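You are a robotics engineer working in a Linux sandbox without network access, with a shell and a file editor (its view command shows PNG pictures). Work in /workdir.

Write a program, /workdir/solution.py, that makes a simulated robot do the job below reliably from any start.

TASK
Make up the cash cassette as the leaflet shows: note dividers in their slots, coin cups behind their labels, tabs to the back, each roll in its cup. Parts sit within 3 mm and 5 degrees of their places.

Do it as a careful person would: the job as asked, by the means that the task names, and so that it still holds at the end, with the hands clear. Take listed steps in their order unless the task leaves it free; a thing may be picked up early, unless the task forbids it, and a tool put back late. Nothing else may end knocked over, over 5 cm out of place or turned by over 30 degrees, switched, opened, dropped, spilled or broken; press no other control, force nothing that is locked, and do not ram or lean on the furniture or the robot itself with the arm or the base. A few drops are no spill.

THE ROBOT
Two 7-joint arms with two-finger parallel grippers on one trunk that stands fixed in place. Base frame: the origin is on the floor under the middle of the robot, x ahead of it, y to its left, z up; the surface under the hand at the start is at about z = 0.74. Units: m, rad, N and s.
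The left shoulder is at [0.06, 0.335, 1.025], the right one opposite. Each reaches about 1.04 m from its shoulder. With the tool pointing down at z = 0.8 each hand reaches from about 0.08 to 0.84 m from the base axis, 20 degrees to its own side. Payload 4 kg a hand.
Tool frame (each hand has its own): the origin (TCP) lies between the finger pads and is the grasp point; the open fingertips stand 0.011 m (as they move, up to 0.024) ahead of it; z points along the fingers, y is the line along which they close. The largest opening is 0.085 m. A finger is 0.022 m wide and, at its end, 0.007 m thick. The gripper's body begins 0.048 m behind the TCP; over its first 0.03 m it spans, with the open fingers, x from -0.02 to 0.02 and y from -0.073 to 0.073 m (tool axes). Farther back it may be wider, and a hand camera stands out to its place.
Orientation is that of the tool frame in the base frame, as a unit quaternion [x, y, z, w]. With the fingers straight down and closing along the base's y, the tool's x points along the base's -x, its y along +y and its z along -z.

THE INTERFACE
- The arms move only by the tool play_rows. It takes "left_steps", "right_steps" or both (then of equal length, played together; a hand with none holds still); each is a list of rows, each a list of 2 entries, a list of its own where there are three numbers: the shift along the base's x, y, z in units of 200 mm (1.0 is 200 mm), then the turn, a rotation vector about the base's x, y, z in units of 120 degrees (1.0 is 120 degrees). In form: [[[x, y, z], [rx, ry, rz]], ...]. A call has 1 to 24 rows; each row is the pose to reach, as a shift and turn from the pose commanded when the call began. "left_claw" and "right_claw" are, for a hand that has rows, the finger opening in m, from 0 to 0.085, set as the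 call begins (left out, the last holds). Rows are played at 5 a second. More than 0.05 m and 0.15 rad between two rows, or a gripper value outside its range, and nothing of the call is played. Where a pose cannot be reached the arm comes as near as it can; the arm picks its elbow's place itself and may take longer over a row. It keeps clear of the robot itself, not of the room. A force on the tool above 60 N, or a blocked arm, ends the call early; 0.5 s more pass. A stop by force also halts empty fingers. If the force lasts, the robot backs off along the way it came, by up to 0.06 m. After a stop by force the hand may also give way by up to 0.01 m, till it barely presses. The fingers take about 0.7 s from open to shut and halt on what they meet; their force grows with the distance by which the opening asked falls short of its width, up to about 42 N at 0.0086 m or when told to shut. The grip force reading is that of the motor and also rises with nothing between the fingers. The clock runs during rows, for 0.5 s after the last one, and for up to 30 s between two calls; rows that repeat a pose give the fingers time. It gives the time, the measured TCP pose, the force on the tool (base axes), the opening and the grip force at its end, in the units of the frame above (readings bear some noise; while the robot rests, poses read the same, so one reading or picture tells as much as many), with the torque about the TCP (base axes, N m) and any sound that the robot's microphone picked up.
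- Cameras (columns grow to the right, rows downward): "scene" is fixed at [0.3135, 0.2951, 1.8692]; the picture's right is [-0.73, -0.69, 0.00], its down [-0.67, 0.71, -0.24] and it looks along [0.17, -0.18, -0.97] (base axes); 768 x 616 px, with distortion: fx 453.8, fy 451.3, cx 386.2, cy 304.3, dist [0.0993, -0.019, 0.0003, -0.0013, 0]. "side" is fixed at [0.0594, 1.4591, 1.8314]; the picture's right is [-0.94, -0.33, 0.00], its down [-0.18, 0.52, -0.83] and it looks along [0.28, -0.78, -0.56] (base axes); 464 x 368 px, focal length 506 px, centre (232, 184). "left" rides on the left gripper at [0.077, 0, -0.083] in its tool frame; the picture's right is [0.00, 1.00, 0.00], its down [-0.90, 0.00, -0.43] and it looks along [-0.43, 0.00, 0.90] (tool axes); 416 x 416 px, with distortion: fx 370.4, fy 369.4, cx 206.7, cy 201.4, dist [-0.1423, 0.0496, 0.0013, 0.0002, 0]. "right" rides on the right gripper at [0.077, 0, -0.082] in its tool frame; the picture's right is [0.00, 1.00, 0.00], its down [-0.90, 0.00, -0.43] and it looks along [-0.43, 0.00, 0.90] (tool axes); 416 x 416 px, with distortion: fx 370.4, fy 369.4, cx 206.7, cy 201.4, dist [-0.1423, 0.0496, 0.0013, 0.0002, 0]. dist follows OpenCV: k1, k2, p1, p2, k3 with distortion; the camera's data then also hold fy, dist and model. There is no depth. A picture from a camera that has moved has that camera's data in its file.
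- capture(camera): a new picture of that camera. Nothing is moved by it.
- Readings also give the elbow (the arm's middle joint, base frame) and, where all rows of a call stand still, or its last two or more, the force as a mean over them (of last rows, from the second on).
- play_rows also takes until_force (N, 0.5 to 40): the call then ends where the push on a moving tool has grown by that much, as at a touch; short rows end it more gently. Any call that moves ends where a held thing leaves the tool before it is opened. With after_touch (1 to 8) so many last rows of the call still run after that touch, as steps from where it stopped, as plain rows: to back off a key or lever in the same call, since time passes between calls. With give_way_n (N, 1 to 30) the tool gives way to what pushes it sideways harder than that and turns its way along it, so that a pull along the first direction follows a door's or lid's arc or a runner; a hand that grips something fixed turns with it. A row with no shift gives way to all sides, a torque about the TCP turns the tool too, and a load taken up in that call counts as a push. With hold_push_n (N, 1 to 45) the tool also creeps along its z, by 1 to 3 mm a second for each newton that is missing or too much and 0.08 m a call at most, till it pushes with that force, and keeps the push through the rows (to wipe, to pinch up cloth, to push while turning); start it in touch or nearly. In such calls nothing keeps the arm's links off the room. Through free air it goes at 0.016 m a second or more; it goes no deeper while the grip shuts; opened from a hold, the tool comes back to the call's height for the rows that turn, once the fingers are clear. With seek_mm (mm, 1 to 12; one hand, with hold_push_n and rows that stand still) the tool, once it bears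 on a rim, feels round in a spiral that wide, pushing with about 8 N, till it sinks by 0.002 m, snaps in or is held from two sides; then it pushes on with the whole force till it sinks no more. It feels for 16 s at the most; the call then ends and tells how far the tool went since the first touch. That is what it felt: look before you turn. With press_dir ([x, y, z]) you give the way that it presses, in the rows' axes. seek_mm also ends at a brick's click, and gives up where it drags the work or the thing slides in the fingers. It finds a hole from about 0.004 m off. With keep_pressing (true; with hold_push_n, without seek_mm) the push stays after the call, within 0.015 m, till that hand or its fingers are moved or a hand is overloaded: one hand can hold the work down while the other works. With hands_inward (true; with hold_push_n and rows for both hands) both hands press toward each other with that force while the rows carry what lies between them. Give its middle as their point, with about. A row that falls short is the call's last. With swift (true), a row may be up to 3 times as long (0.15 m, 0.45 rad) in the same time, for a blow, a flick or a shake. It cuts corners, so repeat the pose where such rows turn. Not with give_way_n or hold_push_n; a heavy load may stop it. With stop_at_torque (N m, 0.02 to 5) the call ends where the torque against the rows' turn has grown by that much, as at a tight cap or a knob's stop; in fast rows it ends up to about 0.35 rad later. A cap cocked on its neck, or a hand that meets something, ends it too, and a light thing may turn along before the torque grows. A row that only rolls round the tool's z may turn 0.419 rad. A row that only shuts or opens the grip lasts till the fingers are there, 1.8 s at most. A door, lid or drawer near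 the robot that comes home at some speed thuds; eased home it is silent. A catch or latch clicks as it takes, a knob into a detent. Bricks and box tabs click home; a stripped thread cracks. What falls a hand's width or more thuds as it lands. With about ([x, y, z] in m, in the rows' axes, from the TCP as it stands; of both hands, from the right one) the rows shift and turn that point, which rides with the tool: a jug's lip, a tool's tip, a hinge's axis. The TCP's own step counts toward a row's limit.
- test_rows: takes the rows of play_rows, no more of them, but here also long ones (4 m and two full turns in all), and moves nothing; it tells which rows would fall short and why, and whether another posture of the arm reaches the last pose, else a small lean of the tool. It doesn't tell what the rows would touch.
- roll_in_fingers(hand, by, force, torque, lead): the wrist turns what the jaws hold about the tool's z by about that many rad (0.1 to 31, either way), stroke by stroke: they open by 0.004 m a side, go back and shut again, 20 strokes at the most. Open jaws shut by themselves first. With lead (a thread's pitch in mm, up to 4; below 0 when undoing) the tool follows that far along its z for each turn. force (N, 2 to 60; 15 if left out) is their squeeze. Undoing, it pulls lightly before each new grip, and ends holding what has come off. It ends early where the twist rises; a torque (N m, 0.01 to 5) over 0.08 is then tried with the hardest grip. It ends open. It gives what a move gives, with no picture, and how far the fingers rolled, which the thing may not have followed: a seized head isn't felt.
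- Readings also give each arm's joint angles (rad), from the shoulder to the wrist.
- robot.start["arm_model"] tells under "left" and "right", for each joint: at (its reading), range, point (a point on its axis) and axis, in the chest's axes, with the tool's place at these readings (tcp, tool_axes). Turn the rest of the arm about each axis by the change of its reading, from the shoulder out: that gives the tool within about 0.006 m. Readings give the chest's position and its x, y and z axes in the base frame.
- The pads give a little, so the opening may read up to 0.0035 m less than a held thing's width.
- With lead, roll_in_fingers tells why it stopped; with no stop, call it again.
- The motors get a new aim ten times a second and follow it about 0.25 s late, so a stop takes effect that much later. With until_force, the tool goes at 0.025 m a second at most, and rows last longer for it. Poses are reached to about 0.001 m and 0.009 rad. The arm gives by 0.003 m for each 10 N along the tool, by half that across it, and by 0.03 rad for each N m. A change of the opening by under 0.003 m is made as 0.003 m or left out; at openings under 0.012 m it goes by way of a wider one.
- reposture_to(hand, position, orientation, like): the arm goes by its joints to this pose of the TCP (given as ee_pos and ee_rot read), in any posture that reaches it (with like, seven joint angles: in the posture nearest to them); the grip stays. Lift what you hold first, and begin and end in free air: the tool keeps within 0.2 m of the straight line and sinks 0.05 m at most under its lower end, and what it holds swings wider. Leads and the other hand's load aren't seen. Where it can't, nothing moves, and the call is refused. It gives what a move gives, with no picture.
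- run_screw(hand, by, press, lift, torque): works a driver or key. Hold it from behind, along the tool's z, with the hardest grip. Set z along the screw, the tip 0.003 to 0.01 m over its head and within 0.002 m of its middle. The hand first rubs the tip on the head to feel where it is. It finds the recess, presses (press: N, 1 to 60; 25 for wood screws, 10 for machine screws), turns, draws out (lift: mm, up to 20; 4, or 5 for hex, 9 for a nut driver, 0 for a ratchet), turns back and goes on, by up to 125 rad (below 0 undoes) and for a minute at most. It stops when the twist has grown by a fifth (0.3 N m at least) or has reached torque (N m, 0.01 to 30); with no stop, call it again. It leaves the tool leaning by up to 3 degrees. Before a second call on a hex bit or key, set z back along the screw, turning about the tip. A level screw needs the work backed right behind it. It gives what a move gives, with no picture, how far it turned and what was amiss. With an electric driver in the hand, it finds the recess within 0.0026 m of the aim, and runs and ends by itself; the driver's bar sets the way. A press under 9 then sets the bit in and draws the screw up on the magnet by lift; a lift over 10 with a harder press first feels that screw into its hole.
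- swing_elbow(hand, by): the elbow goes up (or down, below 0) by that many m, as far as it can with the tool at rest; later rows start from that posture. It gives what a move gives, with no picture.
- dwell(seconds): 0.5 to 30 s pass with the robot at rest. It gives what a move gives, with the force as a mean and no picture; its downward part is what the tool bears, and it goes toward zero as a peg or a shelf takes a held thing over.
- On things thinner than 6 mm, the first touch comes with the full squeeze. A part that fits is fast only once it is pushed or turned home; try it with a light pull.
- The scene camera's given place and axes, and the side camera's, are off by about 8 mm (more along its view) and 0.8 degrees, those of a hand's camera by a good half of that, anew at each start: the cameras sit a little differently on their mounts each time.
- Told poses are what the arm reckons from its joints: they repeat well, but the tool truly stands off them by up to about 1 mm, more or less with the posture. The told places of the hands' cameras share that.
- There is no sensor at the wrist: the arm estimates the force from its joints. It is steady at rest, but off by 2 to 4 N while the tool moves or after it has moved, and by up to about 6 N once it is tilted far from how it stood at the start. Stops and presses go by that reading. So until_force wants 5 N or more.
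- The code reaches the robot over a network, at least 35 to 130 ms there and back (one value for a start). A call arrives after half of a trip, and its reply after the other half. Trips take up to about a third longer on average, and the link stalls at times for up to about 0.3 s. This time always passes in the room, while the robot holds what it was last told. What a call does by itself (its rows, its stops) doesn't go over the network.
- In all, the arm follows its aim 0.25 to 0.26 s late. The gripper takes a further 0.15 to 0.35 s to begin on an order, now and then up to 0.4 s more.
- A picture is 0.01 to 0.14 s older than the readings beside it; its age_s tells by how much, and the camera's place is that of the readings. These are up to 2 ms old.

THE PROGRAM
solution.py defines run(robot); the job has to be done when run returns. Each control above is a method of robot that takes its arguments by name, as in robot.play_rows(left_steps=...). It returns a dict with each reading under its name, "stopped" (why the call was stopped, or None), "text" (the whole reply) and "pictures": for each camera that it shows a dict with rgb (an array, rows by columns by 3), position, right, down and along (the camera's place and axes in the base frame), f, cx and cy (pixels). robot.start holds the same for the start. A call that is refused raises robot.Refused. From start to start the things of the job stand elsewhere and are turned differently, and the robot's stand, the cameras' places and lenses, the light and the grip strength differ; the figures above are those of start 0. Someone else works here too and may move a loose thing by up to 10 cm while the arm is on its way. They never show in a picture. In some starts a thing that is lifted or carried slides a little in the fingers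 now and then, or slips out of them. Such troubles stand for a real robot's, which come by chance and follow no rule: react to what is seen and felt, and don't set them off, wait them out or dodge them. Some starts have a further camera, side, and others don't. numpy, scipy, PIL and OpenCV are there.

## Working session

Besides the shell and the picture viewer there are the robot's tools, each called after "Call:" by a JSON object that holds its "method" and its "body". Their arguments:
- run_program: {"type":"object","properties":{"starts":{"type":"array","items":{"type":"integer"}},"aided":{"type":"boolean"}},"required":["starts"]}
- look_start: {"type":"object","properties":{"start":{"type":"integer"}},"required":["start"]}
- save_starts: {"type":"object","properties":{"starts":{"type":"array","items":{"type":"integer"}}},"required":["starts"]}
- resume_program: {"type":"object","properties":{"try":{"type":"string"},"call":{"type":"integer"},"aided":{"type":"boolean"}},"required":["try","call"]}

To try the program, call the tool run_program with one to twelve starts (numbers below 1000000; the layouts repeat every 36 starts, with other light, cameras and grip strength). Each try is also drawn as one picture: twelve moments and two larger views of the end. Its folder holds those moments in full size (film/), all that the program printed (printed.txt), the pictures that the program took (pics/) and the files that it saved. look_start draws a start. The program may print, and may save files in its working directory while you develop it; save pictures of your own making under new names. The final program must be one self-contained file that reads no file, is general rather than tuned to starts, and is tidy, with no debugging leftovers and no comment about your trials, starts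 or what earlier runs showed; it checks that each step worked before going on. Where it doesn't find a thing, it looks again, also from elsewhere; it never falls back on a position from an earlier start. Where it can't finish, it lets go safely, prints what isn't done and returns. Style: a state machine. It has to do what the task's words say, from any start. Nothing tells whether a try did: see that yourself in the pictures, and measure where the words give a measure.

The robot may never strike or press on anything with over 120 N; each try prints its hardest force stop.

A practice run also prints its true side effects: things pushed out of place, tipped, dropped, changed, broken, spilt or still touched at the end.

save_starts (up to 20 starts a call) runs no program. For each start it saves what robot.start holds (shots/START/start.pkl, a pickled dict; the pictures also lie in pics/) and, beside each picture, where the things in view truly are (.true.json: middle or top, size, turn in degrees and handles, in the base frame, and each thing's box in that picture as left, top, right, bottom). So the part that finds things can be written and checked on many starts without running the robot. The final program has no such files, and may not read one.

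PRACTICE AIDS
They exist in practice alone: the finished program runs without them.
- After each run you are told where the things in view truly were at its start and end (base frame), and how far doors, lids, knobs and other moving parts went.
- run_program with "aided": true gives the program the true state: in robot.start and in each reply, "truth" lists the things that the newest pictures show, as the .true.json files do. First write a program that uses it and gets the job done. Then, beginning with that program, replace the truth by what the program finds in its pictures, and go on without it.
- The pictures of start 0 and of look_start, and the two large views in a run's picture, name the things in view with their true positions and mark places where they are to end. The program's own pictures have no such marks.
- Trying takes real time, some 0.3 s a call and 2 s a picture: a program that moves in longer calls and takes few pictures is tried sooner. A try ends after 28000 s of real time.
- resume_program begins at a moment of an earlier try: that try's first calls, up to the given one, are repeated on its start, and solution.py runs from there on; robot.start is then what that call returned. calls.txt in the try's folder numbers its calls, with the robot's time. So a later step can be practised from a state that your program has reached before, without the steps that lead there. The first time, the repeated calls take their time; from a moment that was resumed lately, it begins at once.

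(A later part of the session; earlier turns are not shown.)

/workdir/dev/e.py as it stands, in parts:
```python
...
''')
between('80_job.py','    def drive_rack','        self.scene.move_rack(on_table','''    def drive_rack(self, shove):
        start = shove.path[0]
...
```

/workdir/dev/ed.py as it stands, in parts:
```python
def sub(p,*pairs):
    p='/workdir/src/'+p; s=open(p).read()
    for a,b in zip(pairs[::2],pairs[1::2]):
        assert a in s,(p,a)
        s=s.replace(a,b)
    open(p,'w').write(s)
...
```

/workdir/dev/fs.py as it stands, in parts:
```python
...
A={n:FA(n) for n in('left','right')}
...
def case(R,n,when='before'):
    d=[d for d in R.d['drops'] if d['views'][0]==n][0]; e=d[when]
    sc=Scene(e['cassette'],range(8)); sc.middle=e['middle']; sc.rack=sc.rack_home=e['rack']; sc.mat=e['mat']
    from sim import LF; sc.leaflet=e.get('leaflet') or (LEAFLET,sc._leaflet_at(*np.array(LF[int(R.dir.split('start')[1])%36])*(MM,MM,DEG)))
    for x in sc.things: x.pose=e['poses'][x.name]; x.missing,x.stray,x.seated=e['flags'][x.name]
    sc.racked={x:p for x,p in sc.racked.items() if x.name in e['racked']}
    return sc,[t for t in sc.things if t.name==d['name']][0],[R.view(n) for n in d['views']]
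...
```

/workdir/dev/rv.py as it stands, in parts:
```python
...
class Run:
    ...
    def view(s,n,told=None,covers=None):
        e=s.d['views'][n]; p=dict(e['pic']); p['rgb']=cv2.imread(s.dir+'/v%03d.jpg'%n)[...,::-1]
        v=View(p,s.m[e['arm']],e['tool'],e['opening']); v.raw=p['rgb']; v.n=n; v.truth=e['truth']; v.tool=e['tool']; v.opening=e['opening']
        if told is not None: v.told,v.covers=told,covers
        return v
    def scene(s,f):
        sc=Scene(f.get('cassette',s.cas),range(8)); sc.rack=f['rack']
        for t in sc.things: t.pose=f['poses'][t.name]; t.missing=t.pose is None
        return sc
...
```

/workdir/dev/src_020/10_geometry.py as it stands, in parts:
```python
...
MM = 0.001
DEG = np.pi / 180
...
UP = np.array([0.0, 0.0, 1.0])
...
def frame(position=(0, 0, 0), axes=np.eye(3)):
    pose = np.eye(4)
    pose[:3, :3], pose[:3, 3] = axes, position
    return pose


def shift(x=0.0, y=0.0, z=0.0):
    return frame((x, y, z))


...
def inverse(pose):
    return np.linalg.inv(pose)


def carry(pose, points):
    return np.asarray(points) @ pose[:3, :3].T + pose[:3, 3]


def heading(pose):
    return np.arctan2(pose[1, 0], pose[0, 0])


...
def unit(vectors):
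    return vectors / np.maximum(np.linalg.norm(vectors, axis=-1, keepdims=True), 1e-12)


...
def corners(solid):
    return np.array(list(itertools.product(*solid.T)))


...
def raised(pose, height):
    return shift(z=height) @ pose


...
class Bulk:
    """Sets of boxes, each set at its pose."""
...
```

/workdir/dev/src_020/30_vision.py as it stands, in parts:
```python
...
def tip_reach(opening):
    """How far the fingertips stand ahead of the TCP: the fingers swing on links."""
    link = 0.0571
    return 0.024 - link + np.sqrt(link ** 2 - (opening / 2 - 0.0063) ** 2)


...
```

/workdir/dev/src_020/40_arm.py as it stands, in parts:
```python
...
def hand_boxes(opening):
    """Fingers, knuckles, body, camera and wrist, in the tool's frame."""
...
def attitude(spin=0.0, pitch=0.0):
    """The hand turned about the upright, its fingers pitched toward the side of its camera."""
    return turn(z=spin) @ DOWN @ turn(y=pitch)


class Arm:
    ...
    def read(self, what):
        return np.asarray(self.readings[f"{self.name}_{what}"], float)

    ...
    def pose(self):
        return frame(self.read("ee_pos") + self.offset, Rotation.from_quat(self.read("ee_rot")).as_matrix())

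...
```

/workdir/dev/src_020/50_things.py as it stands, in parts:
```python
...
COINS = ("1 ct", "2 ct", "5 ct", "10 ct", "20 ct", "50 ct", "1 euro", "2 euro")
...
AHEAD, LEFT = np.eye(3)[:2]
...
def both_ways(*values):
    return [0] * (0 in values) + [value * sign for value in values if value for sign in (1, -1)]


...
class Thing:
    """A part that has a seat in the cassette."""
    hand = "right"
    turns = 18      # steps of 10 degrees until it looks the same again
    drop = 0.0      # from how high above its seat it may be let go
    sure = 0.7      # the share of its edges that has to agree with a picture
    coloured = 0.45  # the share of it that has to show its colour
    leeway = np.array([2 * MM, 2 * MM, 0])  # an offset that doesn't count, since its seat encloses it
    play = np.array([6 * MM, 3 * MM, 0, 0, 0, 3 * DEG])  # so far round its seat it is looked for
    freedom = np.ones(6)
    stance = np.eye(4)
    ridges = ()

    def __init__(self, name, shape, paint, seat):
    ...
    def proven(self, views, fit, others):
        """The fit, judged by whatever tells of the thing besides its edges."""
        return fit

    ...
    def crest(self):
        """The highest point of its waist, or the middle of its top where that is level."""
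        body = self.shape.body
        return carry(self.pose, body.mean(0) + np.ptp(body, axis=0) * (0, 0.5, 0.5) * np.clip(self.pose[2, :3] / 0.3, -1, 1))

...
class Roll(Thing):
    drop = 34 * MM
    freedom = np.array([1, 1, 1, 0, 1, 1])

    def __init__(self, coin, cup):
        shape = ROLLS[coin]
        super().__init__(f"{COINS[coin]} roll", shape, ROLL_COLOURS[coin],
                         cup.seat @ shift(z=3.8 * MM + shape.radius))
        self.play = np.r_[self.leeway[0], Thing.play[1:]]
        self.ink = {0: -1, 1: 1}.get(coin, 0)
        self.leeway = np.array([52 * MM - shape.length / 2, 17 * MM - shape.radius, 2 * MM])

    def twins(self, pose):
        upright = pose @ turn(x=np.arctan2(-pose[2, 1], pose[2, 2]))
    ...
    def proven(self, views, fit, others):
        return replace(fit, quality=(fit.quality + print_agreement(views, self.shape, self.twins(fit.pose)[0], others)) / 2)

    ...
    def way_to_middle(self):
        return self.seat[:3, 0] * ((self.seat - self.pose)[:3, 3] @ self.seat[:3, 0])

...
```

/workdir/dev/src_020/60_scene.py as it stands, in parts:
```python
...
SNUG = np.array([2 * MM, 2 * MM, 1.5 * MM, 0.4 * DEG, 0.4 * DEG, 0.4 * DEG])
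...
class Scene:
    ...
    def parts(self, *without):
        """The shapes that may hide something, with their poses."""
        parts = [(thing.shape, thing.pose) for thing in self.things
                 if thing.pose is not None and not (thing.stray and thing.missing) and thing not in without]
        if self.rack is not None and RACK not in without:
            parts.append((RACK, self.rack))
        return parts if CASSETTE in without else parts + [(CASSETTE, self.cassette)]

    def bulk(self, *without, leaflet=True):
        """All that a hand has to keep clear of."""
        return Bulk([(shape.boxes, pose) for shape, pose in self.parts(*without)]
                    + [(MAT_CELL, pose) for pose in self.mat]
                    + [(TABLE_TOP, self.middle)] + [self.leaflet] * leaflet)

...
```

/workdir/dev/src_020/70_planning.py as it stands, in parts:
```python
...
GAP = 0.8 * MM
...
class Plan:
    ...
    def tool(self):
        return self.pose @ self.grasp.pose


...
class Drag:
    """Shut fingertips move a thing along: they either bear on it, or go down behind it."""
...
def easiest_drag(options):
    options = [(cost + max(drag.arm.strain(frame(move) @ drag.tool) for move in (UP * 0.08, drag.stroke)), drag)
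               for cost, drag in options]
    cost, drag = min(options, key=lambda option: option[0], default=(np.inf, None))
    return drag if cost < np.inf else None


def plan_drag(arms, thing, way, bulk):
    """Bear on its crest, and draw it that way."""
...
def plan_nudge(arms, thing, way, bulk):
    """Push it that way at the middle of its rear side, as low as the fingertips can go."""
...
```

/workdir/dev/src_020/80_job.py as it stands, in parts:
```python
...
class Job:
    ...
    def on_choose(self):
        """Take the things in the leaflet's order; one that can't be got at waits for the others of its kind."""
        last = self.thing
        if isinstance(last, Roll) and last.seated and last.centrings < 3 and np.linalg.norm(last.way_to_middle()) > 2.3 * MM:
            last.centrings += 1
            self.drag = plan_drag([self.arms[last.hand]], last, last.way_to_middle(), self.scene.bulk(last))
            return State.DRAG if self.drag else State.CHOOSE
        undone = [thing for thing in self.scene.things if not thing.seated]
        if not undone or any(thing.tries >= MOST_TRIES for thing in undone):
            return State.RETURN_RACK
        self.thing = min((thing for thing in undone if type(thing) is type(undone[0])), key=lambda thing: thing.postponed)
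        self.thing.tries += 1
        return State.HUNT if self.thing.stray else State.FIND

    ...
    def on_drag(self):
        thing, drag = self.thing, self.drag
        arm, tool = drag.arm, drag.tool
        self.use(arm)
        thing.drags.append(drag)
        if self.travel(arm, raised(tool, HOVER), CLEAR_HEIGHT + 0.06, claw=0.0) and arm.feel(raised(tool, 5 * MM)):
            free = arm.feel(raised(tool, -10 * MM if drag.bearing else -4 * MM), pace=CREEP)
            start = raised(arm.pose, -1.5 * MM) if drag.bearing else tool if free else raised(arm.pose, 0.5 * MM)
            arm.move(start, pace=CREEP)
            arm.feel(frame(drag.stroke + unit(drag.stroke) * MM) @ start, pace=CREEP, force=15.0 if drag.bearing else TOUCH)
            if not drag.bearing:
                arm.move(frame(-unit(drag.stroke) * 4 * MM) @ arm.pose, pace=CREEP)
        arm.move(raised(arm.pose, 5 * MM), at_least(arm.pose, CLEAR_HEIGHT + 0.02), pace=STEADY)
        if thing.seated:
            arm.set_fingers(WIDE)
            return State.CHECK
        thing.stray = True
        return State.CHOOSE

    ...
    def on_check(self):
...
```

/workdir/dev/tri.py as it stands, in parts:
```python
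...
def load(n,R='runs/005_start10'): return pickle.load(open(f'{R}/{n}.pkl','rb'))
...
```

View /workdir/view/a.png

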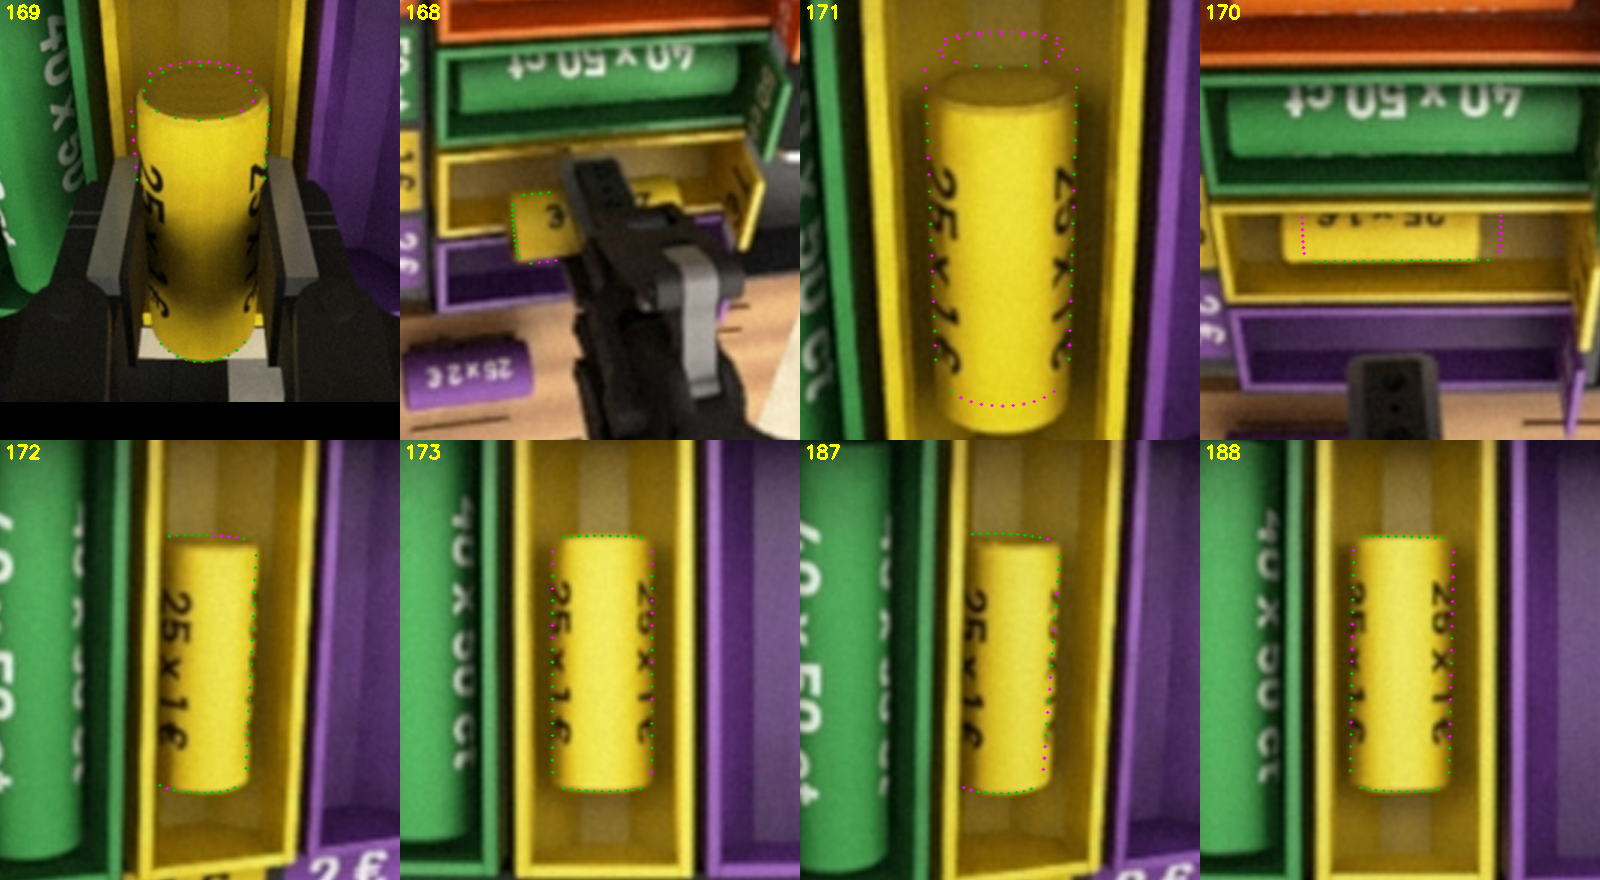

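```bash
cd /workdir/dev; python3 - <<'E'
from ed import *
sub('50_things.py',"""        self.play = np.r_[self.leeway[0], Thing.play[1:]]
        self.ink = {0: -1, 1: 1}.get(coin, 0)
        self.leeway = np.array([52 * MM - shape.length / 2, 17 * MM - shape.radius, 2 * MM])
""","""        self.ink = {0: -1, 1: 1}.get(coin, 0)
        self.leeway = np.array([52 * MM - shape.length / 2, 17 * MM - shape.radius, 2 * MM])
        self.play = np.r_[self.leeway[0], Thing.play[1:]]
""")
E
cat > t.py <<'E'
from fs import *
np.set_printoptions(precision=1)
S={}
for run in sorted(glob.glob('../runs/021_*'))+sorted(glob.glob('../runs/017_*')):
    R=Run(run.split('/')[-1])
    for c in COINS:
        F=[f for f in R.d['fits'] if f['name']==c+' roll']
        ck=[f for f in F if f['state']=='check']; al=[f for f in F if f['state']=='align']
        if not ck: continue
        out=[]
        for f in ck:
            sc=R.scene(f); t=[t for t in sc.things if t.name==f['name']][0]; V=[R.view(*v) for v in f['views']]
            fit=t.fit(V,[f['seat']],t.play,sc.parts(t),1,SNUG/2); q=t.proven(V,fit,sc.parts(t)).quality
            out.append('%.1f%s'%(carry(inverse(f['seat']),fit.pose[:3,3])[0]/MM,'?' if q<.75 else ''))
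        S.setdefault(c,[]).append('>'.join(out))
for c in S: print(c,' '.join(S[c]))
E
OMP_NUM_THREADS=1 python3 t.py; cd ..; cat src/40_arm.py; grep -n "def release_height" -A16 src/70_planning.py;  grep -n "def plan_drag" -A32 src/70_planning.py; grep -n "def grasping_boxes" -B16 -A8 src/70_planning.py
```

```text
1 ct 0.3 1.0 1.6 0.6 -0.0 0.3 0.5 -0.1 0.2 -0.3 0.8 -0.4 0.1 -0.4 1.2 1.6 1.3 -0.4 -1.6 1.8 0.7 -0.0 1.2
2 ct 1.1 0.6 -0.5 0.9 -1.2 0.1 -0.5 0.2 -0.4 0.5 -0.2 2.0 -0.1 -0.6 -0.4 1.8 -0.5 -0.5 -0.9 1.1 0.2 1.2 -0.6
5 ct 0.2 0.6 -0.5 0.0 -0.3 0.5 -0.9 -0.5 0.0 0.1 -0.4? 0.8 0.3 -0.5? 1.0 1.0 0.3 0.4 -0.2 1.0 0.9 -0.4 1.1
10 ct 0.2 0.1? -1.1 -0.0 -0.0 -0.0 -0.4? 0.0 0.1 0.5 -0.6 0.8 0.5 0.0 -0.2 -0.1 0.2 -0.0 -0.2 -0.3 -0.1 0.2 1.0
20 ct -0.5 0.2 0.4 -0.1 -0.1 0.4 -1.0 -0.2 -0.7 -0.2 -0.4 0.8 0.3 0.8 -0.5 0.8 -0.0 0.5 0.1 -0.1 -0.3 0.4 1.2
50 ct 0.3 0.3 -0.1 -0.3 0.3 0.2 -0.4 -0.4 -2.1?>-1.1 0.5 0.2 0.3 0.8 0.2 -0.7 -0.0 -0.7 0.9 -0.3 0.4 0.1 -1.0 0.0
1 euro -2.3>0.2 0.0 -0.3 -3.3>-0.5 -0.2 -6.9>-4.8?>-3.9?>-3.7 -0.4 -4.1?>0.8 -2.9>-2.0 -0.5 2.7>0.3 -0.7 0.3? 1.5? 0.3 -3.3>-0.8 -3.3>-2.3>-1.9 -0.5 -1.1 -0.6 0.4 -0.3 0.7
2 euro 0.2 0.8 0.3 0.3 2.7>1.6 0.6 0.5 2.0 -0.8? -1.1 -0.2 0.5 5.8 -1.1? 1.0 -0.8 -0.2 -0.6 0.1 0.6 0.0 -0.3 0.5


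# ---------------------------------------------------------------- the arms

DOWN = np.diag([1.0, -1.0, -1.0, 1.0])  # fingers down, the camera on the far side
SHOULDER = np.array([0.06, 0.33, 1.025])
UPPER_ARM, FOREARM, WRIST_TO_TCP = 0.4208, 0.3143, 0.3095
JOINT_LIMITS = np.array([2.9, 2.1, 2.9, 2.42, 2.9, 1.95, 2.7])
FULL_STRETCH = 0.722
ELBOW_OUT = 35 * DEG
WIDE = 0.085
FAST, STEADY, SLOW, CREEP = 0.045, 0.025, 0.006, 0.002  # m per row
TOUCH = 8.0
PLUMB = 25 * DEG  # the pitch at which the camera looks straight down


def hand_boxes(opening):
    """Fingers, knuckles, body, camera and wrist, in the tool's frame."""
    knuckle = 62 + opening / 8 / MM
    return np.vstack([finger_boxes(opening), [
        box(-20, 20, -knuckle, knuckle, -95, -48), box(-40, 40, -45, 45, -140, -76),
        box(-65, 0, -25, 25, -145, -90), box(40, 102, -22, 22, -118, -74),
        box(-48, 80, -48, 48, -360, -140)]])


def attitude(spin=0.0, pitch=0.0):
    """The hand turned about the upright, its fingers pitched toward the side of its camera."""
    return turn(z=spin) @ DOWN @ turn(y=pitch)


class Arm:
    def __init__(self, robot, name, readings):
        self.robot, self.name, self.readings = robot, name, readings
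        self.side = 1 if name == "left" else -1
        self.mount = Mount()
        self.offset = np.zeros(3)  # brings its told positions in line with the other arm's
        self.camera = inverse(self.pose) @ self.look().told
        self.rest = shift(0.36, 0.58 * self.side, 1.08) @ DOWN

    def read(self, what):
        return np.asarray(self.readings[f"{self.name}_{what}"], float)

    @property
    def pose(self):
        return frame(self.read("ee_pos") + self.offset, Rotation.from_quat(self.read("ee_rot")).as_matrix())

    @property
    def opening(self):
        return float(self.read("gripper_width"))

    def look(self):
        self.readings.update(self.robot.capture(camera=self.name))
        picture = self.readings["pictures"][self.name]
        return View(dict(picture, position=picture["position"] + self.offset), self.mount, self.pose, self.opening)

    def wrist(self, pose):
        """The wrist as seen from the shoulder; the right arm is the left one's mirror image."""
        return carry(pose, (0, 0, -WRIST_TO_TCP)) * (1, self.side, 1) - SHOULDER

    def posture(self, pose):
        """The joint angles that reach the pose with the elbow up and out, or None."""
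        wrist = self.wrist(pose)
        stretch = np.linalg.norm(wrist)
        if not 0.2 < stretch < FULL_STRETCH:
            return None
        way = wrist / stretch
        out = unit(np.cross(UP, way))
        ahead = (UPPER_ARM ** 2 - FOREARM ** 2 + stretch ** 2) / (2 * stretch)
        elbow = way * ahead + np.sqrt(UPPER_ARM ** 2 - ahead ** 2) * (
            np.cross(way, out) * np.cos(ELBOW_OUT) + out * np.sin(ELBOW_OUT))
        joints, link = [], Rotation.identity()
        for bone in (elbow, wrist - elbow):
            x, y, z = link.inv().apply(unit(bone))
            joints += [np.arctan2(y, x), np.arccos(z)]
            link = link * Rotation.from_euler("ZY", joints[-2:])
        mirror = np.diag([1, self.side, 1])
        axes = link.as_matrix().T @ mirror @ pose[:3, :3] @ mirror
        joints += [np.arctan2(axes[1, 2], axes[0, 2]), np.arccos(np.clip(axes[2, 2], -1, 1)),
                   np.arctan2(-axes[2, 1], axes[2, 0])]
        joints[0] *= -1
        return np.array(joints) if np.all(np.abs(joints) < JOINT_LIMITS) else None

    def strain(self, pose):
        """0 for a pose that is reached with ease, about 1 for an awkward one, endless beyond reach."""
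        joints = self.posture(pose)
        if joints is None:
            return np.inf
        stretch = np.linalg.norm(self.wrist(pose))
        return np.maximum([(stretch - 0.69) / 0.03, (0.36 - stretch) / 0.06, abs(joints[4]) - 1.2,
                           (0.6 - joints[5]) / 0.3, (abs(joints[6]) - 1.5) / 1.2], 0).sum()

    def viewpoint(self, target, distance, axes):
        """The tool's pose, with these axes, at which the camera looks at the target from that far."""
        return shift(*(target - carry(axes @ self.camera, (0, 0, distance)))) @ axes

    def _call(self, control, **arguments):
        try:
            self.readings.update(control(**arguments))
        except self.robot.Refused:
            return False
        return not self.readings["stopped"]

    def _play(self, poses, start, claw=None, **options):
        rows = [[((pose[:3, 3] - start[:3, 3]) / 0.2).tolist(),
                 (untwist(pose @ inverse(start))[3:] / (120 * DEG)).tolist()] for pose in poses]
        options[f"{self.name}_steps"] = rows
        if claw is not None:
            options[f"{self.name}_claw"] = float(claw)
        return self._call(self.robot.play_rows, **options)

    def leg(self, start, goal, pace, turning=0.125):
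        """Eased rows from start to goal; the hand spins the way round that its last joint allows."""
        leans = [lean(pose @ DOWN) for pose in (start, goal)]
        spins = [heading(levelled(pose @ DOWN)) for pose in (start, goal)]
        now, then = self.posture(start), self.posture(goal)
        rough = 0 if now is None or then is None else self.side * (now[6] - then[6])
        first = np.r_[start[:3, 3], leans[0][:2], spins[0]]
        change = np.r_[goal[:3, 3], leans[1][:2], spins[1]] - first
        change[5] = rough + wrap(change[5] - rough)
        rows = max(np.linalg.norm(change[:3]) / pace, np.linalg.norm(change[3:]) / min(turning, 12 * pace))
        count = int(np.ceil(rows)) + 2
        speeds = np.minimum(np.minimum(np.arange(count), np.arange(count)[::-1]) + 1, 3)
        return [shift(*v[:3]) @ turn(*v[3:5]) @ attitude(v[5])
                for v in first + np.outer(np.cumsum(speeds) / speeds.sum(), change)]

    def move(self, *goals, pace=FAST, **options):
        """Go through the goals and come to rest; False where the arm was stopped or fell short."""
        start, poses = self.pose, []
        for before, goal in zip((start,) + goals, goals):
            if not near(before, goal, 0.1 * MM, 0.05 * DEG):
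                poses += self.leg(before, goal, pace, 0.25) + [goal] if options.get("swift") else self.leg(before, goal, pace)
        poses.append(goals[-1])
        for chunk in np.array_split(poses, np.ceil(len(poses) / 24)):
            if not self._play(chunk, start, **options):
                return False
            start = chunk[-1]
            if not near(self.pose, start, 8 * MM, 3 * DEG):
                return False
        return True

    def feel(self, *goals, pace=SLOW, force=TOUCH):
        """Move, but stop at a touch; True where the way was free."""
        return self.move(*goals, pace=pace, until_force=force)

    def set_fingers(self, opening):
        self._play([self.pose] * 2, self.pose, claw=opening)

    def straighten(self, pose):
        """Go to a pose in free air by the joints, so as to arrive in the usual posture."""
        return self._call(self.robot.reposture_to, hand=self.name, position=pose[:3, 3].tolist(),
                          orientation=Rotation.from_matrix(pose[:3, :3]).as_quat().tolist(),
                          like=self.posture(pose).tolist())

    def is_twisted(self):
        usual = self.posture(self.pose)
        return usual is None or np.abs(self.read("joint angles") - usual)[[1, 3, 4, 5, 6]].max() > 0.5
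34:def release_height(bulk, boxes, tool, most, sweep=UP * HOVER):
35-    """How far above that pose the hand has to stay to be clear of everything; endless beyond the most."""
36-    height = 0.0
37-    while height <= most:
38-        room = bulk.room(boxes, raised(tool, height), sweep)
39-        if room > GAP:
40-            return height
41-        height += max(GAP - room, 0.5 * MM)
42-    return np.inf
43-
44-
45-def lifting_strain(arm, thing, pose, grasp):
46-    tool = pose @ grasp.pose
47-    if tool[2, 2] > -0.4:
48-        return np.inf
49-    return max(arm.strain(tool), arm.strain(raised(tool, max(CARRY_HEIGHT - thing.foot(pose), HOVER))))
50-
177:def plan_drag(arms, thing, way, bulk):
178-    """Bear on its crest, and draw it that way."""
179-    hand, itself, stroke = hand_boxes(0.0), Bulk([(thing.shape.boxes, thing.pose)]), thing.stroke(way)
180-    options = []
181-    for arm, tool, cost in shut_hands(arms, thing, thing.crest(), 45):
182-        tool = raised(tool, release_height(itself, hand, tool, np.inf) - GAP)
183-        room = min(bulk.room(hand, tool, sweep, enough=4 * MM) for sweep in (UP * 0.1, stroke))
184-        if room > GAP:
185-            options.append((cost - room / (3 * MM) - abs(tool[:3, 0] @ unit(stroke)), Drag(arm, tool, stroke, True)))
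186-    return easiest_drag(options)
187-
188-
189-def plan_nudge(arms, thing, way, bulk):
190-    """Push it that way at the middle of its rear side, as low as the fingertips can go."""
191-    hand, itself, middle = hand_boxes(0.0), Bulk([(thing.shape.boxes, thing.pose)]), thing.middle(thing.pose)
192-    ahead = max((turn(z=heading(thing.pose) + angle * DEG)[:3, 0] for angle in range(0, 360, 90)), key=way.dot)
193-    rear = middle + ahead * ((carry(thing.pose, corners(thing.shape.body)) - middle) @ ahead).min()
194-    stroke, options = way + ahead * 4 * MM, []
195-    for arm, tool, cost in shut_hands(arms, thing, rear, 90):
196-        while itself.room(hand, tool, UP * 0.1) < 3 * MM:
197-            tool = frame(-ahead * MM) @ tool
198-        lift = release_height(bulk, hand, tool, 0.04, stroke)
199-        if lift < np.inf:
200-            tool = raised(tool, lift)
201-            room = bulk.room(hand, raised(tool, 4 * MM), UP * 0.1, enough=4 * MM)
202-            if room > GAP and itself.room(hand, frame(ahead * 8 * MM) @ tool) < -0.3 * MM:
203-                options.append((cost + (lift - room) / (3 * MM) - abs(tool[:3, 1] @ ahead), Drag(arm, tool, stroke, False)))
204-    return easiest_drag(options)
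205-
206-
207-def free_ways(thing, pose, lengths, scene):
208-    """The ways along which it can slide from the pose, the shortest and smoothest first."""
209-    bulk, boxes, lifted = scene.bulk(thing), thing.shape.boxes, raised(pose, 2 * MM)
14-
15-
16-@dataclass
17-class Plan:
18-    arm: Arm
19-    grasp: Grasp
20-    pose: np.ndarray         # of the thing as it lies, the way round in which it is to be taken
21-    cost: float
22-    back: np.ndarray = None  # from the grasp to where the hand hovers before it
23-    relay: "Plan" = None     # how the other hand takes the thing over
24-
25-    @property
26-    def tool(self):
27-        return self.pose @ self.grasp.pose
28-
29-
30:def grasping_boxes(grasp):
31-    return np.vstack([hand_boxes(grasp.opening), finger_boxes(grasp.width)])
32-
33-
34-def release_height(bulk, boxes, tool, most, sweep=UP * HOVER):
35-    """How far above that pose the hand has to stay to be clear of everything; endless beyond the most."""
36-    height = 0.0
37-    while height <= most:
38-        room = bulk.room(boxes, raised(tool, height), sweep)
```

```bash
cd /workdir/dev; sed -n 456,468p ../runs/021_start114/calls.txt | cut -c1-160; cat > mkres.py <<'E'
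# usage: mkres.py run view body.py -> res.py (a hook that restores the scene of that survey, then runs body)
import pickle,sys,base64
d=pickle.load(open('/workdir/runs/%s/data.pkl'%sys.argv[1],'rb'))
e=[x for x in d['drops'] if x['views'][0]==int(sys.argv[2])][0]
blob=base64.b64encode(pickle.dumps((e['after'],e['name'],d['mounts']))).decode()
open('/workdir/dev/res.py','w').write('''
import base64 as _b
def _restore(J):
    e,name,mounts=_pk.loads(_b.b64decode(%r))
    sc=J.scene=Scene(e['cassette'],range(8)); sc.middle=e['middle']; sc.rack=sc.rack_home=e['rack']; sc.mat=e['mat']; sc.leaflet=e['leaflet']
    for x in sc.things: x.pose=e['poses'][x.name]; x.missing,x.stray,x.seated=e['flags'][x.name]
    sc.racked={x:p for x,p in sc.racked.items() if x.name in e['racked']}
    for n,(a,b) in mounts.items(): J.arms[n].mount.error,J.arms[n].mount.white=a,b
    J.thing=[t for t in sc.things if t.name==name][0]
'''%blob+open(sys.argv[3]).read())
E
python3 - <<'E'
from ed import *
sub('80_job.py',"raised(arm.pose, -1.5 * MM) if drag.bearing","raised(arm.pose, -thing.bite) if drag.bearing")
sub('50_things.py',"""    sure = 0.7      # the share of its edges""","""    bite = 1.5 * MM  # so far past its first touch a fingertip goes, to drag it
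    sure = 0.7      # the share of its edges""","""    drop = 34 * MM
""","""    drop = 34 * MM
    bite = 3 * MM
""")
E
cat > body.py <<'E'
def _run(J):
    _restore(J); t=J.thing; _N['state']='x'
    x=lambda:carry(inverse(t.seat),t.pose[:3,3])/MM
    for bite,way in [(1.5,5),(2.5,5),(3.5,-5),(4.5,5),(1.5,-5),(2.5,-5),(3.5,5),(4.5,-5),(3,3),(3,-3),(3,3),(3,-3)]:
        Roll.bite=bite*MM; a=x(); c=J.scene.cassette
        J.drag=plan_drag([J.arms['right']],t,AHEAD*way*MM,J.scene.bulk(t)); t.seated=True; J.on_drag(); J.on_check()
        print(bite,way,'moved',x()-a,'now',x(),t.seated,'cas',(J.scene.cassette-c)[:2,3]/MM)
Job.run=_run
E
python3 mkres.py 021_start114 172 body.py; ./build.sh /workdir/dev/res.py
```

```text
456 942.6 s play_rows
457 942.6 s capture
458 944.8 s play_rows
459 944.9 s capture
460 961.8 s play_rows
461 964.5 s play_rows
462 966.7 s play_rows
463 968.1 s play_rows
464 970.1 s play_rows
465 972.5 s play_rows
466 974.7 s play_rows
467 978.7 s play_rows
468 978.8 s capture
2377 solution.py
```

Call:
{"method": "resume_program", "body": {"try": "021_start114", "call": 459}}

```text
start 114: the program ran to its end; ended at 1231 s after 133 calls; force stops 0; side effects: none; picture: runs/022_start114/film.png
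truly, at the start (base frame, m): note divider middle [0.689, -0.262, 0.769], turned -75.0 degrees; note divider middle [0.72, -0.253, 0.769], turned -75.0 degrees; note divider middle [0.751, -0.245, 0.769], turned -75.0 degrees; one cent cup middle [0.657, 0.345, 0.767], turned -91.0 degrees; two cent cup middle [0.458, 0.526, 0.767], turned -90.0 degrees; five cent cup middle [0.491, 0.441, 0.767], turned -90.0 degrees; ten cent cup middle [0.469, 0.271, 0.767], turned -93.0 degrees; twenty cent cup middle [0.675, 0.41, 0.767], turned -85.0 degrees; fifty cent cup middle [0.713, 0.471, 0.767], turned -88.0 degrees; one euro cup middle [0.472, 0.343, 0.767], turned -88.0 degrees; two euro cup middle [0.615, 0.282, 0.767], turned -94.0 degrees; one cent roll middle [0.465, -0.287, 0.758], turned -91.0 degrees; two cent roll middle [0.577, -0.337, 0.76], turned -91.0 degrees; five cent roll middle [0.578, -0.187, 0.761], turned -91.0 degrees; ten cent roll middle [0.466, -0.236, 0.76], turned -91.0 degrees; twenty cent roll middle [0.577, -0.287, 0.761], turned -91.0 degrees
truly, at the end (base frame, m): note divider middle [0.646, -0.038, 0.771], turned -180.0 degrees; note divider middle [0.646, 0.051, 0.771], turned -180.0 degrees; note divider middle [0.646, 0.139, 0.771], turned 0.0 degrees; one cent cup middle [0.508, 0.204, 0.774], turned -90.0 degrees; two cent cup middle [0.508, 0.161, 0.774], turned -90.0 degrees; five cent cup middle [0.508, 0.116, 0.774], turned -90.0 degrees; ten cent cup middle [0.508, 0.072, 0.774], turned -90.0 degrees; twenty cent cup middle [0.509, 0.028, 0.774], turned -90.0 degrees; fifty cent cup middle [0.508, -0.016, 0.774], turned -90.0 degrees; one euro cup middle [0.507, -0.059, 0.774], turned -90.0 degrees; two euro cup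 middle [0.508, -0.104, 0.774], turned -90.0 degrees; one cent roll middle [0.508, 0.204, 0.759], turned -88.0 degrees; two cent roll middle [0.508, 0.16, 0.761], turned -90.0 degrees; five cent roll middle [0.508, 0.116, 0.762], turned -91.0 degrees; ten cent roll middle [0.508, 0.071, 0.761], turned -90.0 degrees; twenty cent roll middle [0.508, 0.027, 0.762], turned -89.0 degrees
1.5 5 moved [ 7.2 -0.8 -0.6] now [ 0.3 -0.4 -0.4] False cas [-0.3  0.4]
2.5 5 moved [-0.4  0.1  0. ] now [-0.2 -0.3 -0.4] False cas [0.1 0.3]
3.5 -5 moved [0.2 0.4 0.5] now [0.  0.2 0.2] False cas [-0.  -0.1]
4.5 5 moved [-0.1  0.1  0. ] now [-0.1  0.3  0.2] False cas [ 0.1 -0.2]
1.5 -5 moved [ 0.2 -0.6  0. ] now [ 0.1 -0.3  0.2] False cas [-0.2  0.3]
2.5 -5 moved [-0.3  0.4 -0.6] now [-0.2  0.  -0.4] False cas [ 0.2 -0.1]
3.5 5 moved [ 0.3 -0.1  0.2] now [ 0.1 -0.1 -0.1] False cas [-0.1  0.1]
4.5 -5 moved [-0.2 -0.   0.3] now [-0.  -0.1  0.1] False cas [-0.1  0.2]
3 3 moved [-0.2  0.4 -0. ] now [-0.2  0.2  0.1] False cas [ 0.2 -0.3]
3 -3 moved [ 0.5 -0.3 -0.1] now [ 0.3 -0.  -0.1] False cas [-0.3  0. ]
3 3 moved [-0.3 -0.1 -0.1] now [-0.  -0.1 -0.2] False cas [0.  0.2]
3 -3 moved [-0.1  0.2  0.3] now [-0.1  0.1  0.1] False cas [ 0.1 -0.1]
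t1230 1euroroll:mcmcmcmcmcmcmcmcmcmcmcmc
```

```bash
cd /workdir/dev; X='fingers|STOP|check>|anchor' W=125 ./lg 022_start114 '' '' | paste - - - | cut -c1-200
```

```text
 feel stop: off [0.1 0.6 10.2] F [1. 0. 0.4] w 0.0	 drag>CHECK #9 stroke[5. -0. -0.] bear	 fit v4 q0.83 s1.00 tint1.00 d [-4.3 1.6 0.9 0. -0. 0.] 
 feel stop: off [-0. 0.5 10.1] F [-0.9 0.8 1.3] w 0.0	 drag>CHECK #20 stroke[5. -0. 0.] bear	 fit v6 q0.87 s1.00 tint1.00 d [-3.5 1.5 0.8 -0. -0.2 -0.1] 
 feel stop: off [0.2 0.3 10.1] F [0.4 -1.4 2.4] w 0.0	 drag>CHECK #31 stroke[-5. 0. 0.] bear	 fit v8 q0.80 s1.00 tint1.00 d [-7.3 1.2 0.3 0. -0. -0.1] 
 feel stop: off [0.5 0.6 9.6] F [0.4 -0.2 1.2] w 0.0	 drag>CHECK #42 stroke[5. -0. -0.] bear	 fit v10 q0.82 s1.00 tint1.00 d [-4.4 1.5 0.7 0. -0.2 -0.1] 
 feel stop: off [0.1 1.1 9.9] F [-0.1 -1.1 1.3] w 0.0	 drag>CHECK #53 stroke[-5. 0. 0.] bear	 fit v12 q0.77 s1.00 tint1.00 d [-5.7 1.3 0.8 -0. 0.2 0.1] 
 feel stop: off [0.3 0.7 10.] F [2.4 -0.6 0.3] w 0.0	 drag>CHECK #64 stroke[-5. 0. 0.] bear	 fit v14 q0.80 s1.00 tint1.00 d [-6.2 1.4 0.8 0. -0.2 -0.1] 
 feel stop: off [-0.2 0.6 10.2] F [-0.8 -1.6 0.1] w 0.0	 drag>CHECK #75 stroke[5. -0. -0.] bear	 fit v16 q0.84 s1.00 tint1.00 d [-3.8 1.4 0.7 0. -0.2 -0.] 
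 feel stop: off [0.4 0.7 9.7] F [0.8 -0.9 1.6] w 0.0	 drag>CHECK #86 stroke[-5. 0. 0.] bear	 fit v18 q0.80 s1.00 tint1.00 d [-8.5 1.5 0.7 -0. -0.2 0.] 
 feel stop: off [0.3 0.5 9.7] F [-1. -1.4 2.6] w 0.0	 drag>CHECK #97 stroke[3. -0. -0.] bear	 fit v20 q0.78 s1.00 tint1.00 d [-6.3 1.5 0.8 0. 0.2 -0.1] 
 feel stop: off [0.3 0.6 9.8] F [0.5 -0.4 1.8] w 0.0	 drag>CHECK #108 stroke[-3. 0. 0.] bear	 fit v22 q0.78 s1.00 tint1.00 d [-7.7 1.5 0.9 -0. -0. -0.1] 
 feel stop: off [0.1 0.8 9.9] F [-0.1 -0.2 0.1] w 0.0	 drag>CHECK #119 stroke[3. -0. -0.] bear	 fit v24 q0.81 s1.00 tint1.00 d [-5.6 1.5 0.8 0. -0.2 -0.1] 
 feel stop: off [-0.2 0.5 9.7] F [1.1 -1.4 -0.2] w 0.0	 drag>CHECK #130 stroke[-3. 0. 0.] bear	 fit v26 q0.86 s1.00 tint1.00 d [-6.8 1.5 0.8 -0. -0.2 0.] 
```

```bash
cd /workdir; sed -n 1,13p src/70_planning.py; sed -n 148,176p src/70_planning.py; sed -n 207,262p src/70_planning.py; cd dev; cat > t.py <<'E'
from fs import *
np.set_printoptions(precision=1)
R=Run('021_start114'); n=R.d['drops'][-1]['views'][0]
sc,_,V=case(R,n,'after')
for t in sc.things[-8:][3:]:
  for x in (-9,-7,-5,-3,3,5,7):
    if abs(x)*MM>t.leeway[0]: continue
    p=t.pose; t.pose=t.seat@shift(x=x*MM); t0=time.time()
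    d=plan_nudge([A['right']],t,t.way_to_middle(),sc.bulk(t))
    print(t.name,x,'%.1fs'%(time.time()-t0),d and (carry(inverse(t.pose)@d.tool,(0,0,tip_reach(0)))/MM,d.tool[:3,1],d.tool[:3,2],d.stroke/MM))
    t.pose=p
E
OMP_NUM_THREADS=1 python3 t.py
```

```text
# ---------------------------------------------------------------- planning

HOVER = 45 * MM                # above a grasp, for the last look
CARRY_HEIGHT = TABLE + 0.068   # of a load's foot: above the tabs and the dividers
CLEAR_HEIGHT = TABLE + 0.10    # of an empty hand's TCP
HEADROOM = 6 * MM              # below a load, in case it slides in the fingers
LANE = 70 * MM                 # this far behind the cassette's middle a hand passes the leaflet
GAP = 0.8 * MM
HAND_GAP = 12 * MM
RELAY_COST = 2.0
MEETING_SPOT = (-0.02, 0.0, 0.13)

@dataclass
class Drag:
    """Shut fingertips move a thing along: they either bear on it, or go down behind it."""
    arm: Arm
    tool: np.ndarray
    stroke: np.ndarray
    bearing: bool

    def repeats(self, other):
        return apart(self.tool, other.tool)[0] < 6 * MM and unit(self.stroke) @ unit(other.stroke) > 0.9


def shut_hands(arms, thing, spot, step):
    """The ways to hold shut fingertips at the spot, level with the thing's foot."""
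    for arm, spin, pitch in itertools.product(arms, range(0, 360, step), both_ways(0, 12, 25, 40)):
        tool = (shift(*spot[:2], thing.foot(thing.pose)) @ attitude(heading(thing.pose) + spin * DEG, pitch * DEG)
                @ shift(z=-tip_reach(0.0)))
        if arm.strain(tool) < np.inf:
            yield arm, tool, abs(pitch) / 10


def easiest_drag(options):
    options = [(cost + max(drag.arm.strain(frame(move) @ drag.tool) for move in (UP * 0.08, drag.stroke)), drag)
               for cost, drag in options]
    cost, drag = min(options, key=lambda option: option[0], default=(np.inf, None))
    return drag if cost < np.inf else None


def free_ways(thing, pose, lengths, scene):
    """The ways along which it can slide from the pose, the shortest and smoothest first."""
    bulk, boxes, lifted = scene.bulk(thing), thing.shape.boxes, raised(pose, 2 * MM)
    least, uphill = min(bulk.room(boxes, lifted), 0), thing.crest() - thing.middle(thing.pose)
    options = []
    for length, angle in itertools.product(np.array(lengths) * MM, range(0, 360, 30)):
        way = turn(z=heading(pose) + angle * DEG)[:3, 0] * length
        scrape = 8 * max(least - bulk.room(boxes, lifted, way), 0)
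        if scrape < min(length, 0.06) and scene.is_on_table(frame(way) @ pose, 0.03):
            options.append((length + scrape + unit(way) @ uphill / 4 + way[0] / 3, way))
    return [way for _, way in sorted(options, key=lambda option: option[0])]


def plan_freeing(arms, thing, scene):
    """An untried drag toward where the thing is easy to take; failing that, any that shifts it."""
    grasps, bulk = [grasp for grasp in (*thing.grasps(), *thing.rare_grasps()) if grasp.cost < 3], scene.bulk(thing)
    shortfall = min(4 + 7 * len(thing.drags), 18) * MM

    def frees(way):
        moved = frame(way - unit(way) * shortfall) @ thing.pose
        plans = [plan for arm in arms for plan in takings(arm, thing, moved, grasps)]
        return any(approached(plan, thing, bulk).cost < np.inf for plan in plans[::len(plans) // 500 + 1])

    options = []
    for way in free_ways(thing, thing.pose, shortfall / MM + np.array([6, 14, 26, 42, 66, 95, 130]), scene):
        drags = (planner(arms, thing, way, bulk) for planner in (plan_nudge, plan_drag))
        drag = next((drag for drag in drags if drag and not any(map(drag.repeats, thing.drags))), None)
        if drag and frees(way):
            return drag
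        options += [(way, drag)] * bool(drag)
    for way, drag in options:
        onward = free_ways(thing, frame(way * 0.9) @ thing.pose, (70, 130), scene)
        if any(frees(way + leg) for leg in onward if unit(leg)[0] < -0.8):
            return drag
    return min((drag for _, drag in options), default=None,
               key=lambda drag: abs(np.linalg.norm(drag.stroke) - 0.05) + 2 * max(drag.stroke[0], 0))


def at_height(pose, height):
    return raised(pose, height - pose[2, 3])


def at_least(pose, height):
    return at_height(pose, max(pose[2, 3], height))


def round_leaflet(arm, scene, start, end):
    """The corners of a level way that passes in front of the leaflet."""
    lane, leaflet = scene.middle[0, 3] + LANE, Bulk([scene.leaflet])
    if abs(start[1, 3] - end[1, 3]) < 0.12 and all(
            leaflet.room(hand_boxes(WIDE), pose) > 5 * MM for pose in arm.leg(start, end, 0.02)):
        return []
    return [shift(lane - pose[0, 3]) @ pose for pose in (start, end) if pose[0, 3] > lane + 0.02]


def plan_route(arm, scene, thing, grip, routes):
10 ct roll -9 0.1s None
10 ct roll -7 0.1s None
10 ct roll -5 0.1s None
10 ct roll -3 0.1s None
10 ct roll 3 0.1s None
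10 ct roll 5 0.1s None
10 ct roll 7 0.1s None
20 ct roll -7 0.1s None
20 ct roll -5 0.1s None
20 ct roll -3 0.1s None
20 ct roll 3 0.1s None
20 ct roll 5 0.1s None
20 ct roll 7 0.1s None
50 ct roll -3 0.1s None
50 ct roll 3 0.1s None
1 euro roll -9 0.1s None
1 euro roll -7 0.1s None
1 euro roll -5 0.1s None
1 euro roll -3 0.1s None
1 euro roll 3 0.1s None
1 euro roll 5 0.1s None
1 euro roll 7 0.1s None
2 euro roll -9 0.1s None
2 euro roll -7 0.1s None
2 euro roll -5 0.1s None
2 euro roll -3 0.1s None
2 euro roll 3 0.1s None
2 euro roll 5 0.1s None
2 euro roll 7 0.1s None
```

```bash
cd /workdir/dev; python3 - <<'E'
from ed import *
sub('80_job.py',"raised(arm.pose, -thing.bite) if drag.bearing","raised(arm.pose, -1.5 * MM) if drag.bearing",
"raised(tool, -10 * MM if drag.bearing else -4 * MM)","raised(tool, -drag.grope)",
"plan_drag([self.arms[last.hand]], last, last.way_to_middle(), self.scene.bulk(last))","plan_centring(self.arms.values(), last, self.scene.bulk(last))")
sub('50_things.py',"""    bite = 1.5 * MM  # so far past its first touch a fingertip goes, to drag it
""","","""    bite = 3 * MM
""","")
sub('70_planning.py',"""    bearing: bool

""","""    bearing: bool = False
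    grope: float = 0.0  # so much lower they feel for a touch

""","Drag(arm, tool, stroke, True)","Drag(arm, tool, stroke, True, 10 * MM)",
"""                options.append((cost + (lift - room) / (3 * MM) - abs(tool[:3, 1] @ ahead), Drag(arm, tool, stroke, False)))
    return easiest_drag(options)
""","""                options.append((cost + (lift - room) / (3 * MM) - abs(tool[:3, 1] @ ahead),
                                Drag(arm, tool, stroke, grope=4 * MM)))
    return easiest_drag(options)


def plan_centring(arms, roll, bulk):
    \"\"\"A corner of the fingertips dips in behind a seated roll, and pushes it to the middle of its cup.\"\"\"
    hand, itself, way = hand_boxes(0.0), Bulk([(roll.shape.boxes, roll.pose)]), roll.way_to_middle()
    ahead = unit(way)
    rim, stroke, options = roll.crest() - ahead * roll.shape.length / 2, way + ahead * 2.5 * MM, []
    for pitch, dip in itertools.product(both_ways(20, 30, 40, 50), (4.5, 3.5, 2.5)):
        tool = (frame(rim - UP * dip * MM) @ attitude(heading(roll.seat), pitch * DEG)
                @ shift(np.sign(pitch) * 11 * MM, 0, -tip_reach(0.0)))
        while itself.room(hand, frame(ahead * 2 * MM) @ tool) < 0:
            tool = frame(-ahead * 0.5 * MM) @ tool
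        room = min(bulk.room(hand, tool, sweep, enough=3 * MM) for sweep in (UP * 0.1, stroke))
        if room > GAP:
            options += [(abs(pitch) / 15 - dip - room / MM, Drag(arm, tool, stroke)) for arm in arms]
    return easiest_drag(options)
""")
E
cat > t.py <<'E'
from fs import *
np.set_printoptions(precision=1)
for s in (114,121,110):
 R=Run('021_start%d'%s); n=R.d['drops'][-1]['views'][0]
 sc,_,V=case(R,n,'after')
 for t in sc.things[-8:]:
  o=[]
  for x in (-15,-11,-7,-5,-3,3,5,7,11):
    if abs(x)*MM>t.leeway[0]: continue
    p=t.pose; t.pose=t.seat@shift(x=x*MM); t0=time.time()
    d=plan_centring(A.values(),t,sc.bulk(t))
    o.append('%d:%s'%(x,'-' if not d else d.arm.name[0]+'%.0f'%(np.arcsin(d.tool[0,2])/DEG)+'/%.1f'%((t.crest()[2]-carry(d.tool,corners(hand_boxes(0)[0]))[:,2].min())/MM)))
    t.pose=p
  print(s,t.name,' '.join(o))
E
OMP_NUM_THREADS=1 python3 t.py
```

```text
114 1 ct roll -7:- -5:- -3:- 3:- 5:- 7:-
114 2 ct roll -7:- -5:- -3:- 3:- 5:- 7:-
114 5 ct roll -7:- -5:- -3:- 3:- 5:- 7:-
114 10 ct roll -11:- -7:- -5:- -3:- 3:- 5:- 7:- 11:-
114 20 ct roll -7:- -5:- -3:- 3:- 5:- 7:-
114 50 ct roll -3:- 3:-
114 1 euro roll -15:- -11:l30/2.4 -7:l20/2.4 -5:l20/3.4 -3:l20/3.4 3:r-20/2.6 5:- 7:- 11:-
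114 2 euro roll -15:l30/2.4 -11:l20/2.4 -7:l20/3.4 -5:l20/4.4 -3:l20/4.4 3:r-20/2.6 5:r-20/2.6 7:- 11:-
121 1 ct roll -7:- -5:- -3:- 3:- 5:- 7:-
121 2 ct roll -7:- -5:- -3:- 3:- 5:- 7:-
121 5 ct roll -7:- -5:- -3:- 3:- 5:- 7:-
121 10 ct roll -11:- -7:- -5:- -3:- 3:- 5:- 7:- 11:-
121 20 ct roll -7:- -5:- -3:- 3:- 5:- 7:-
121 50 ct roll -3:- 3:-
121 1 euro roll -15:- -11:l30/2.4 -7:l20/2.4 -5:l20/3.4 -3:l20/4.4 3:l50/2.6 5:- 7:- 11:-
121 2 euro roll -15:l30/2.4 -11:l20/2.4 -7:l20/3.4 -5:l20/4.4 -3:l20/4.4 3:r-20/2.6 5:- 7:- 11:-
110 1 ct roll -7:- -5:- -3:- 3:- 5:- 7:-
110 2 ct roll -7:- -5:- -3:- 3:- 5:- 7:-
110 5 ct roll -7:- -5:- -3:- 3:- 5:- 7:-
110 10 ct roll -11:- -7:- -5:- -3:- 3:- 5:- 7:- 11:-
110 20 ct roll -7:- -5:- -3:- 3:- 5:- 7:-
110 50 ct roll -3:- 3:-
110 1 euro roll -15:- -11:l30/2.5 -7:l20/2.5 -5:l20/3.5 -3:l20/4.5 3:- 5:- 7:- 11:-
110 2 euro roll -15:- -11:l20/2.5 -7:l30/4.5 -5:l20/4.5 -3:l20/4.5 3:r-20/2.5 5:r-20/2.5 7:- 11:-
```

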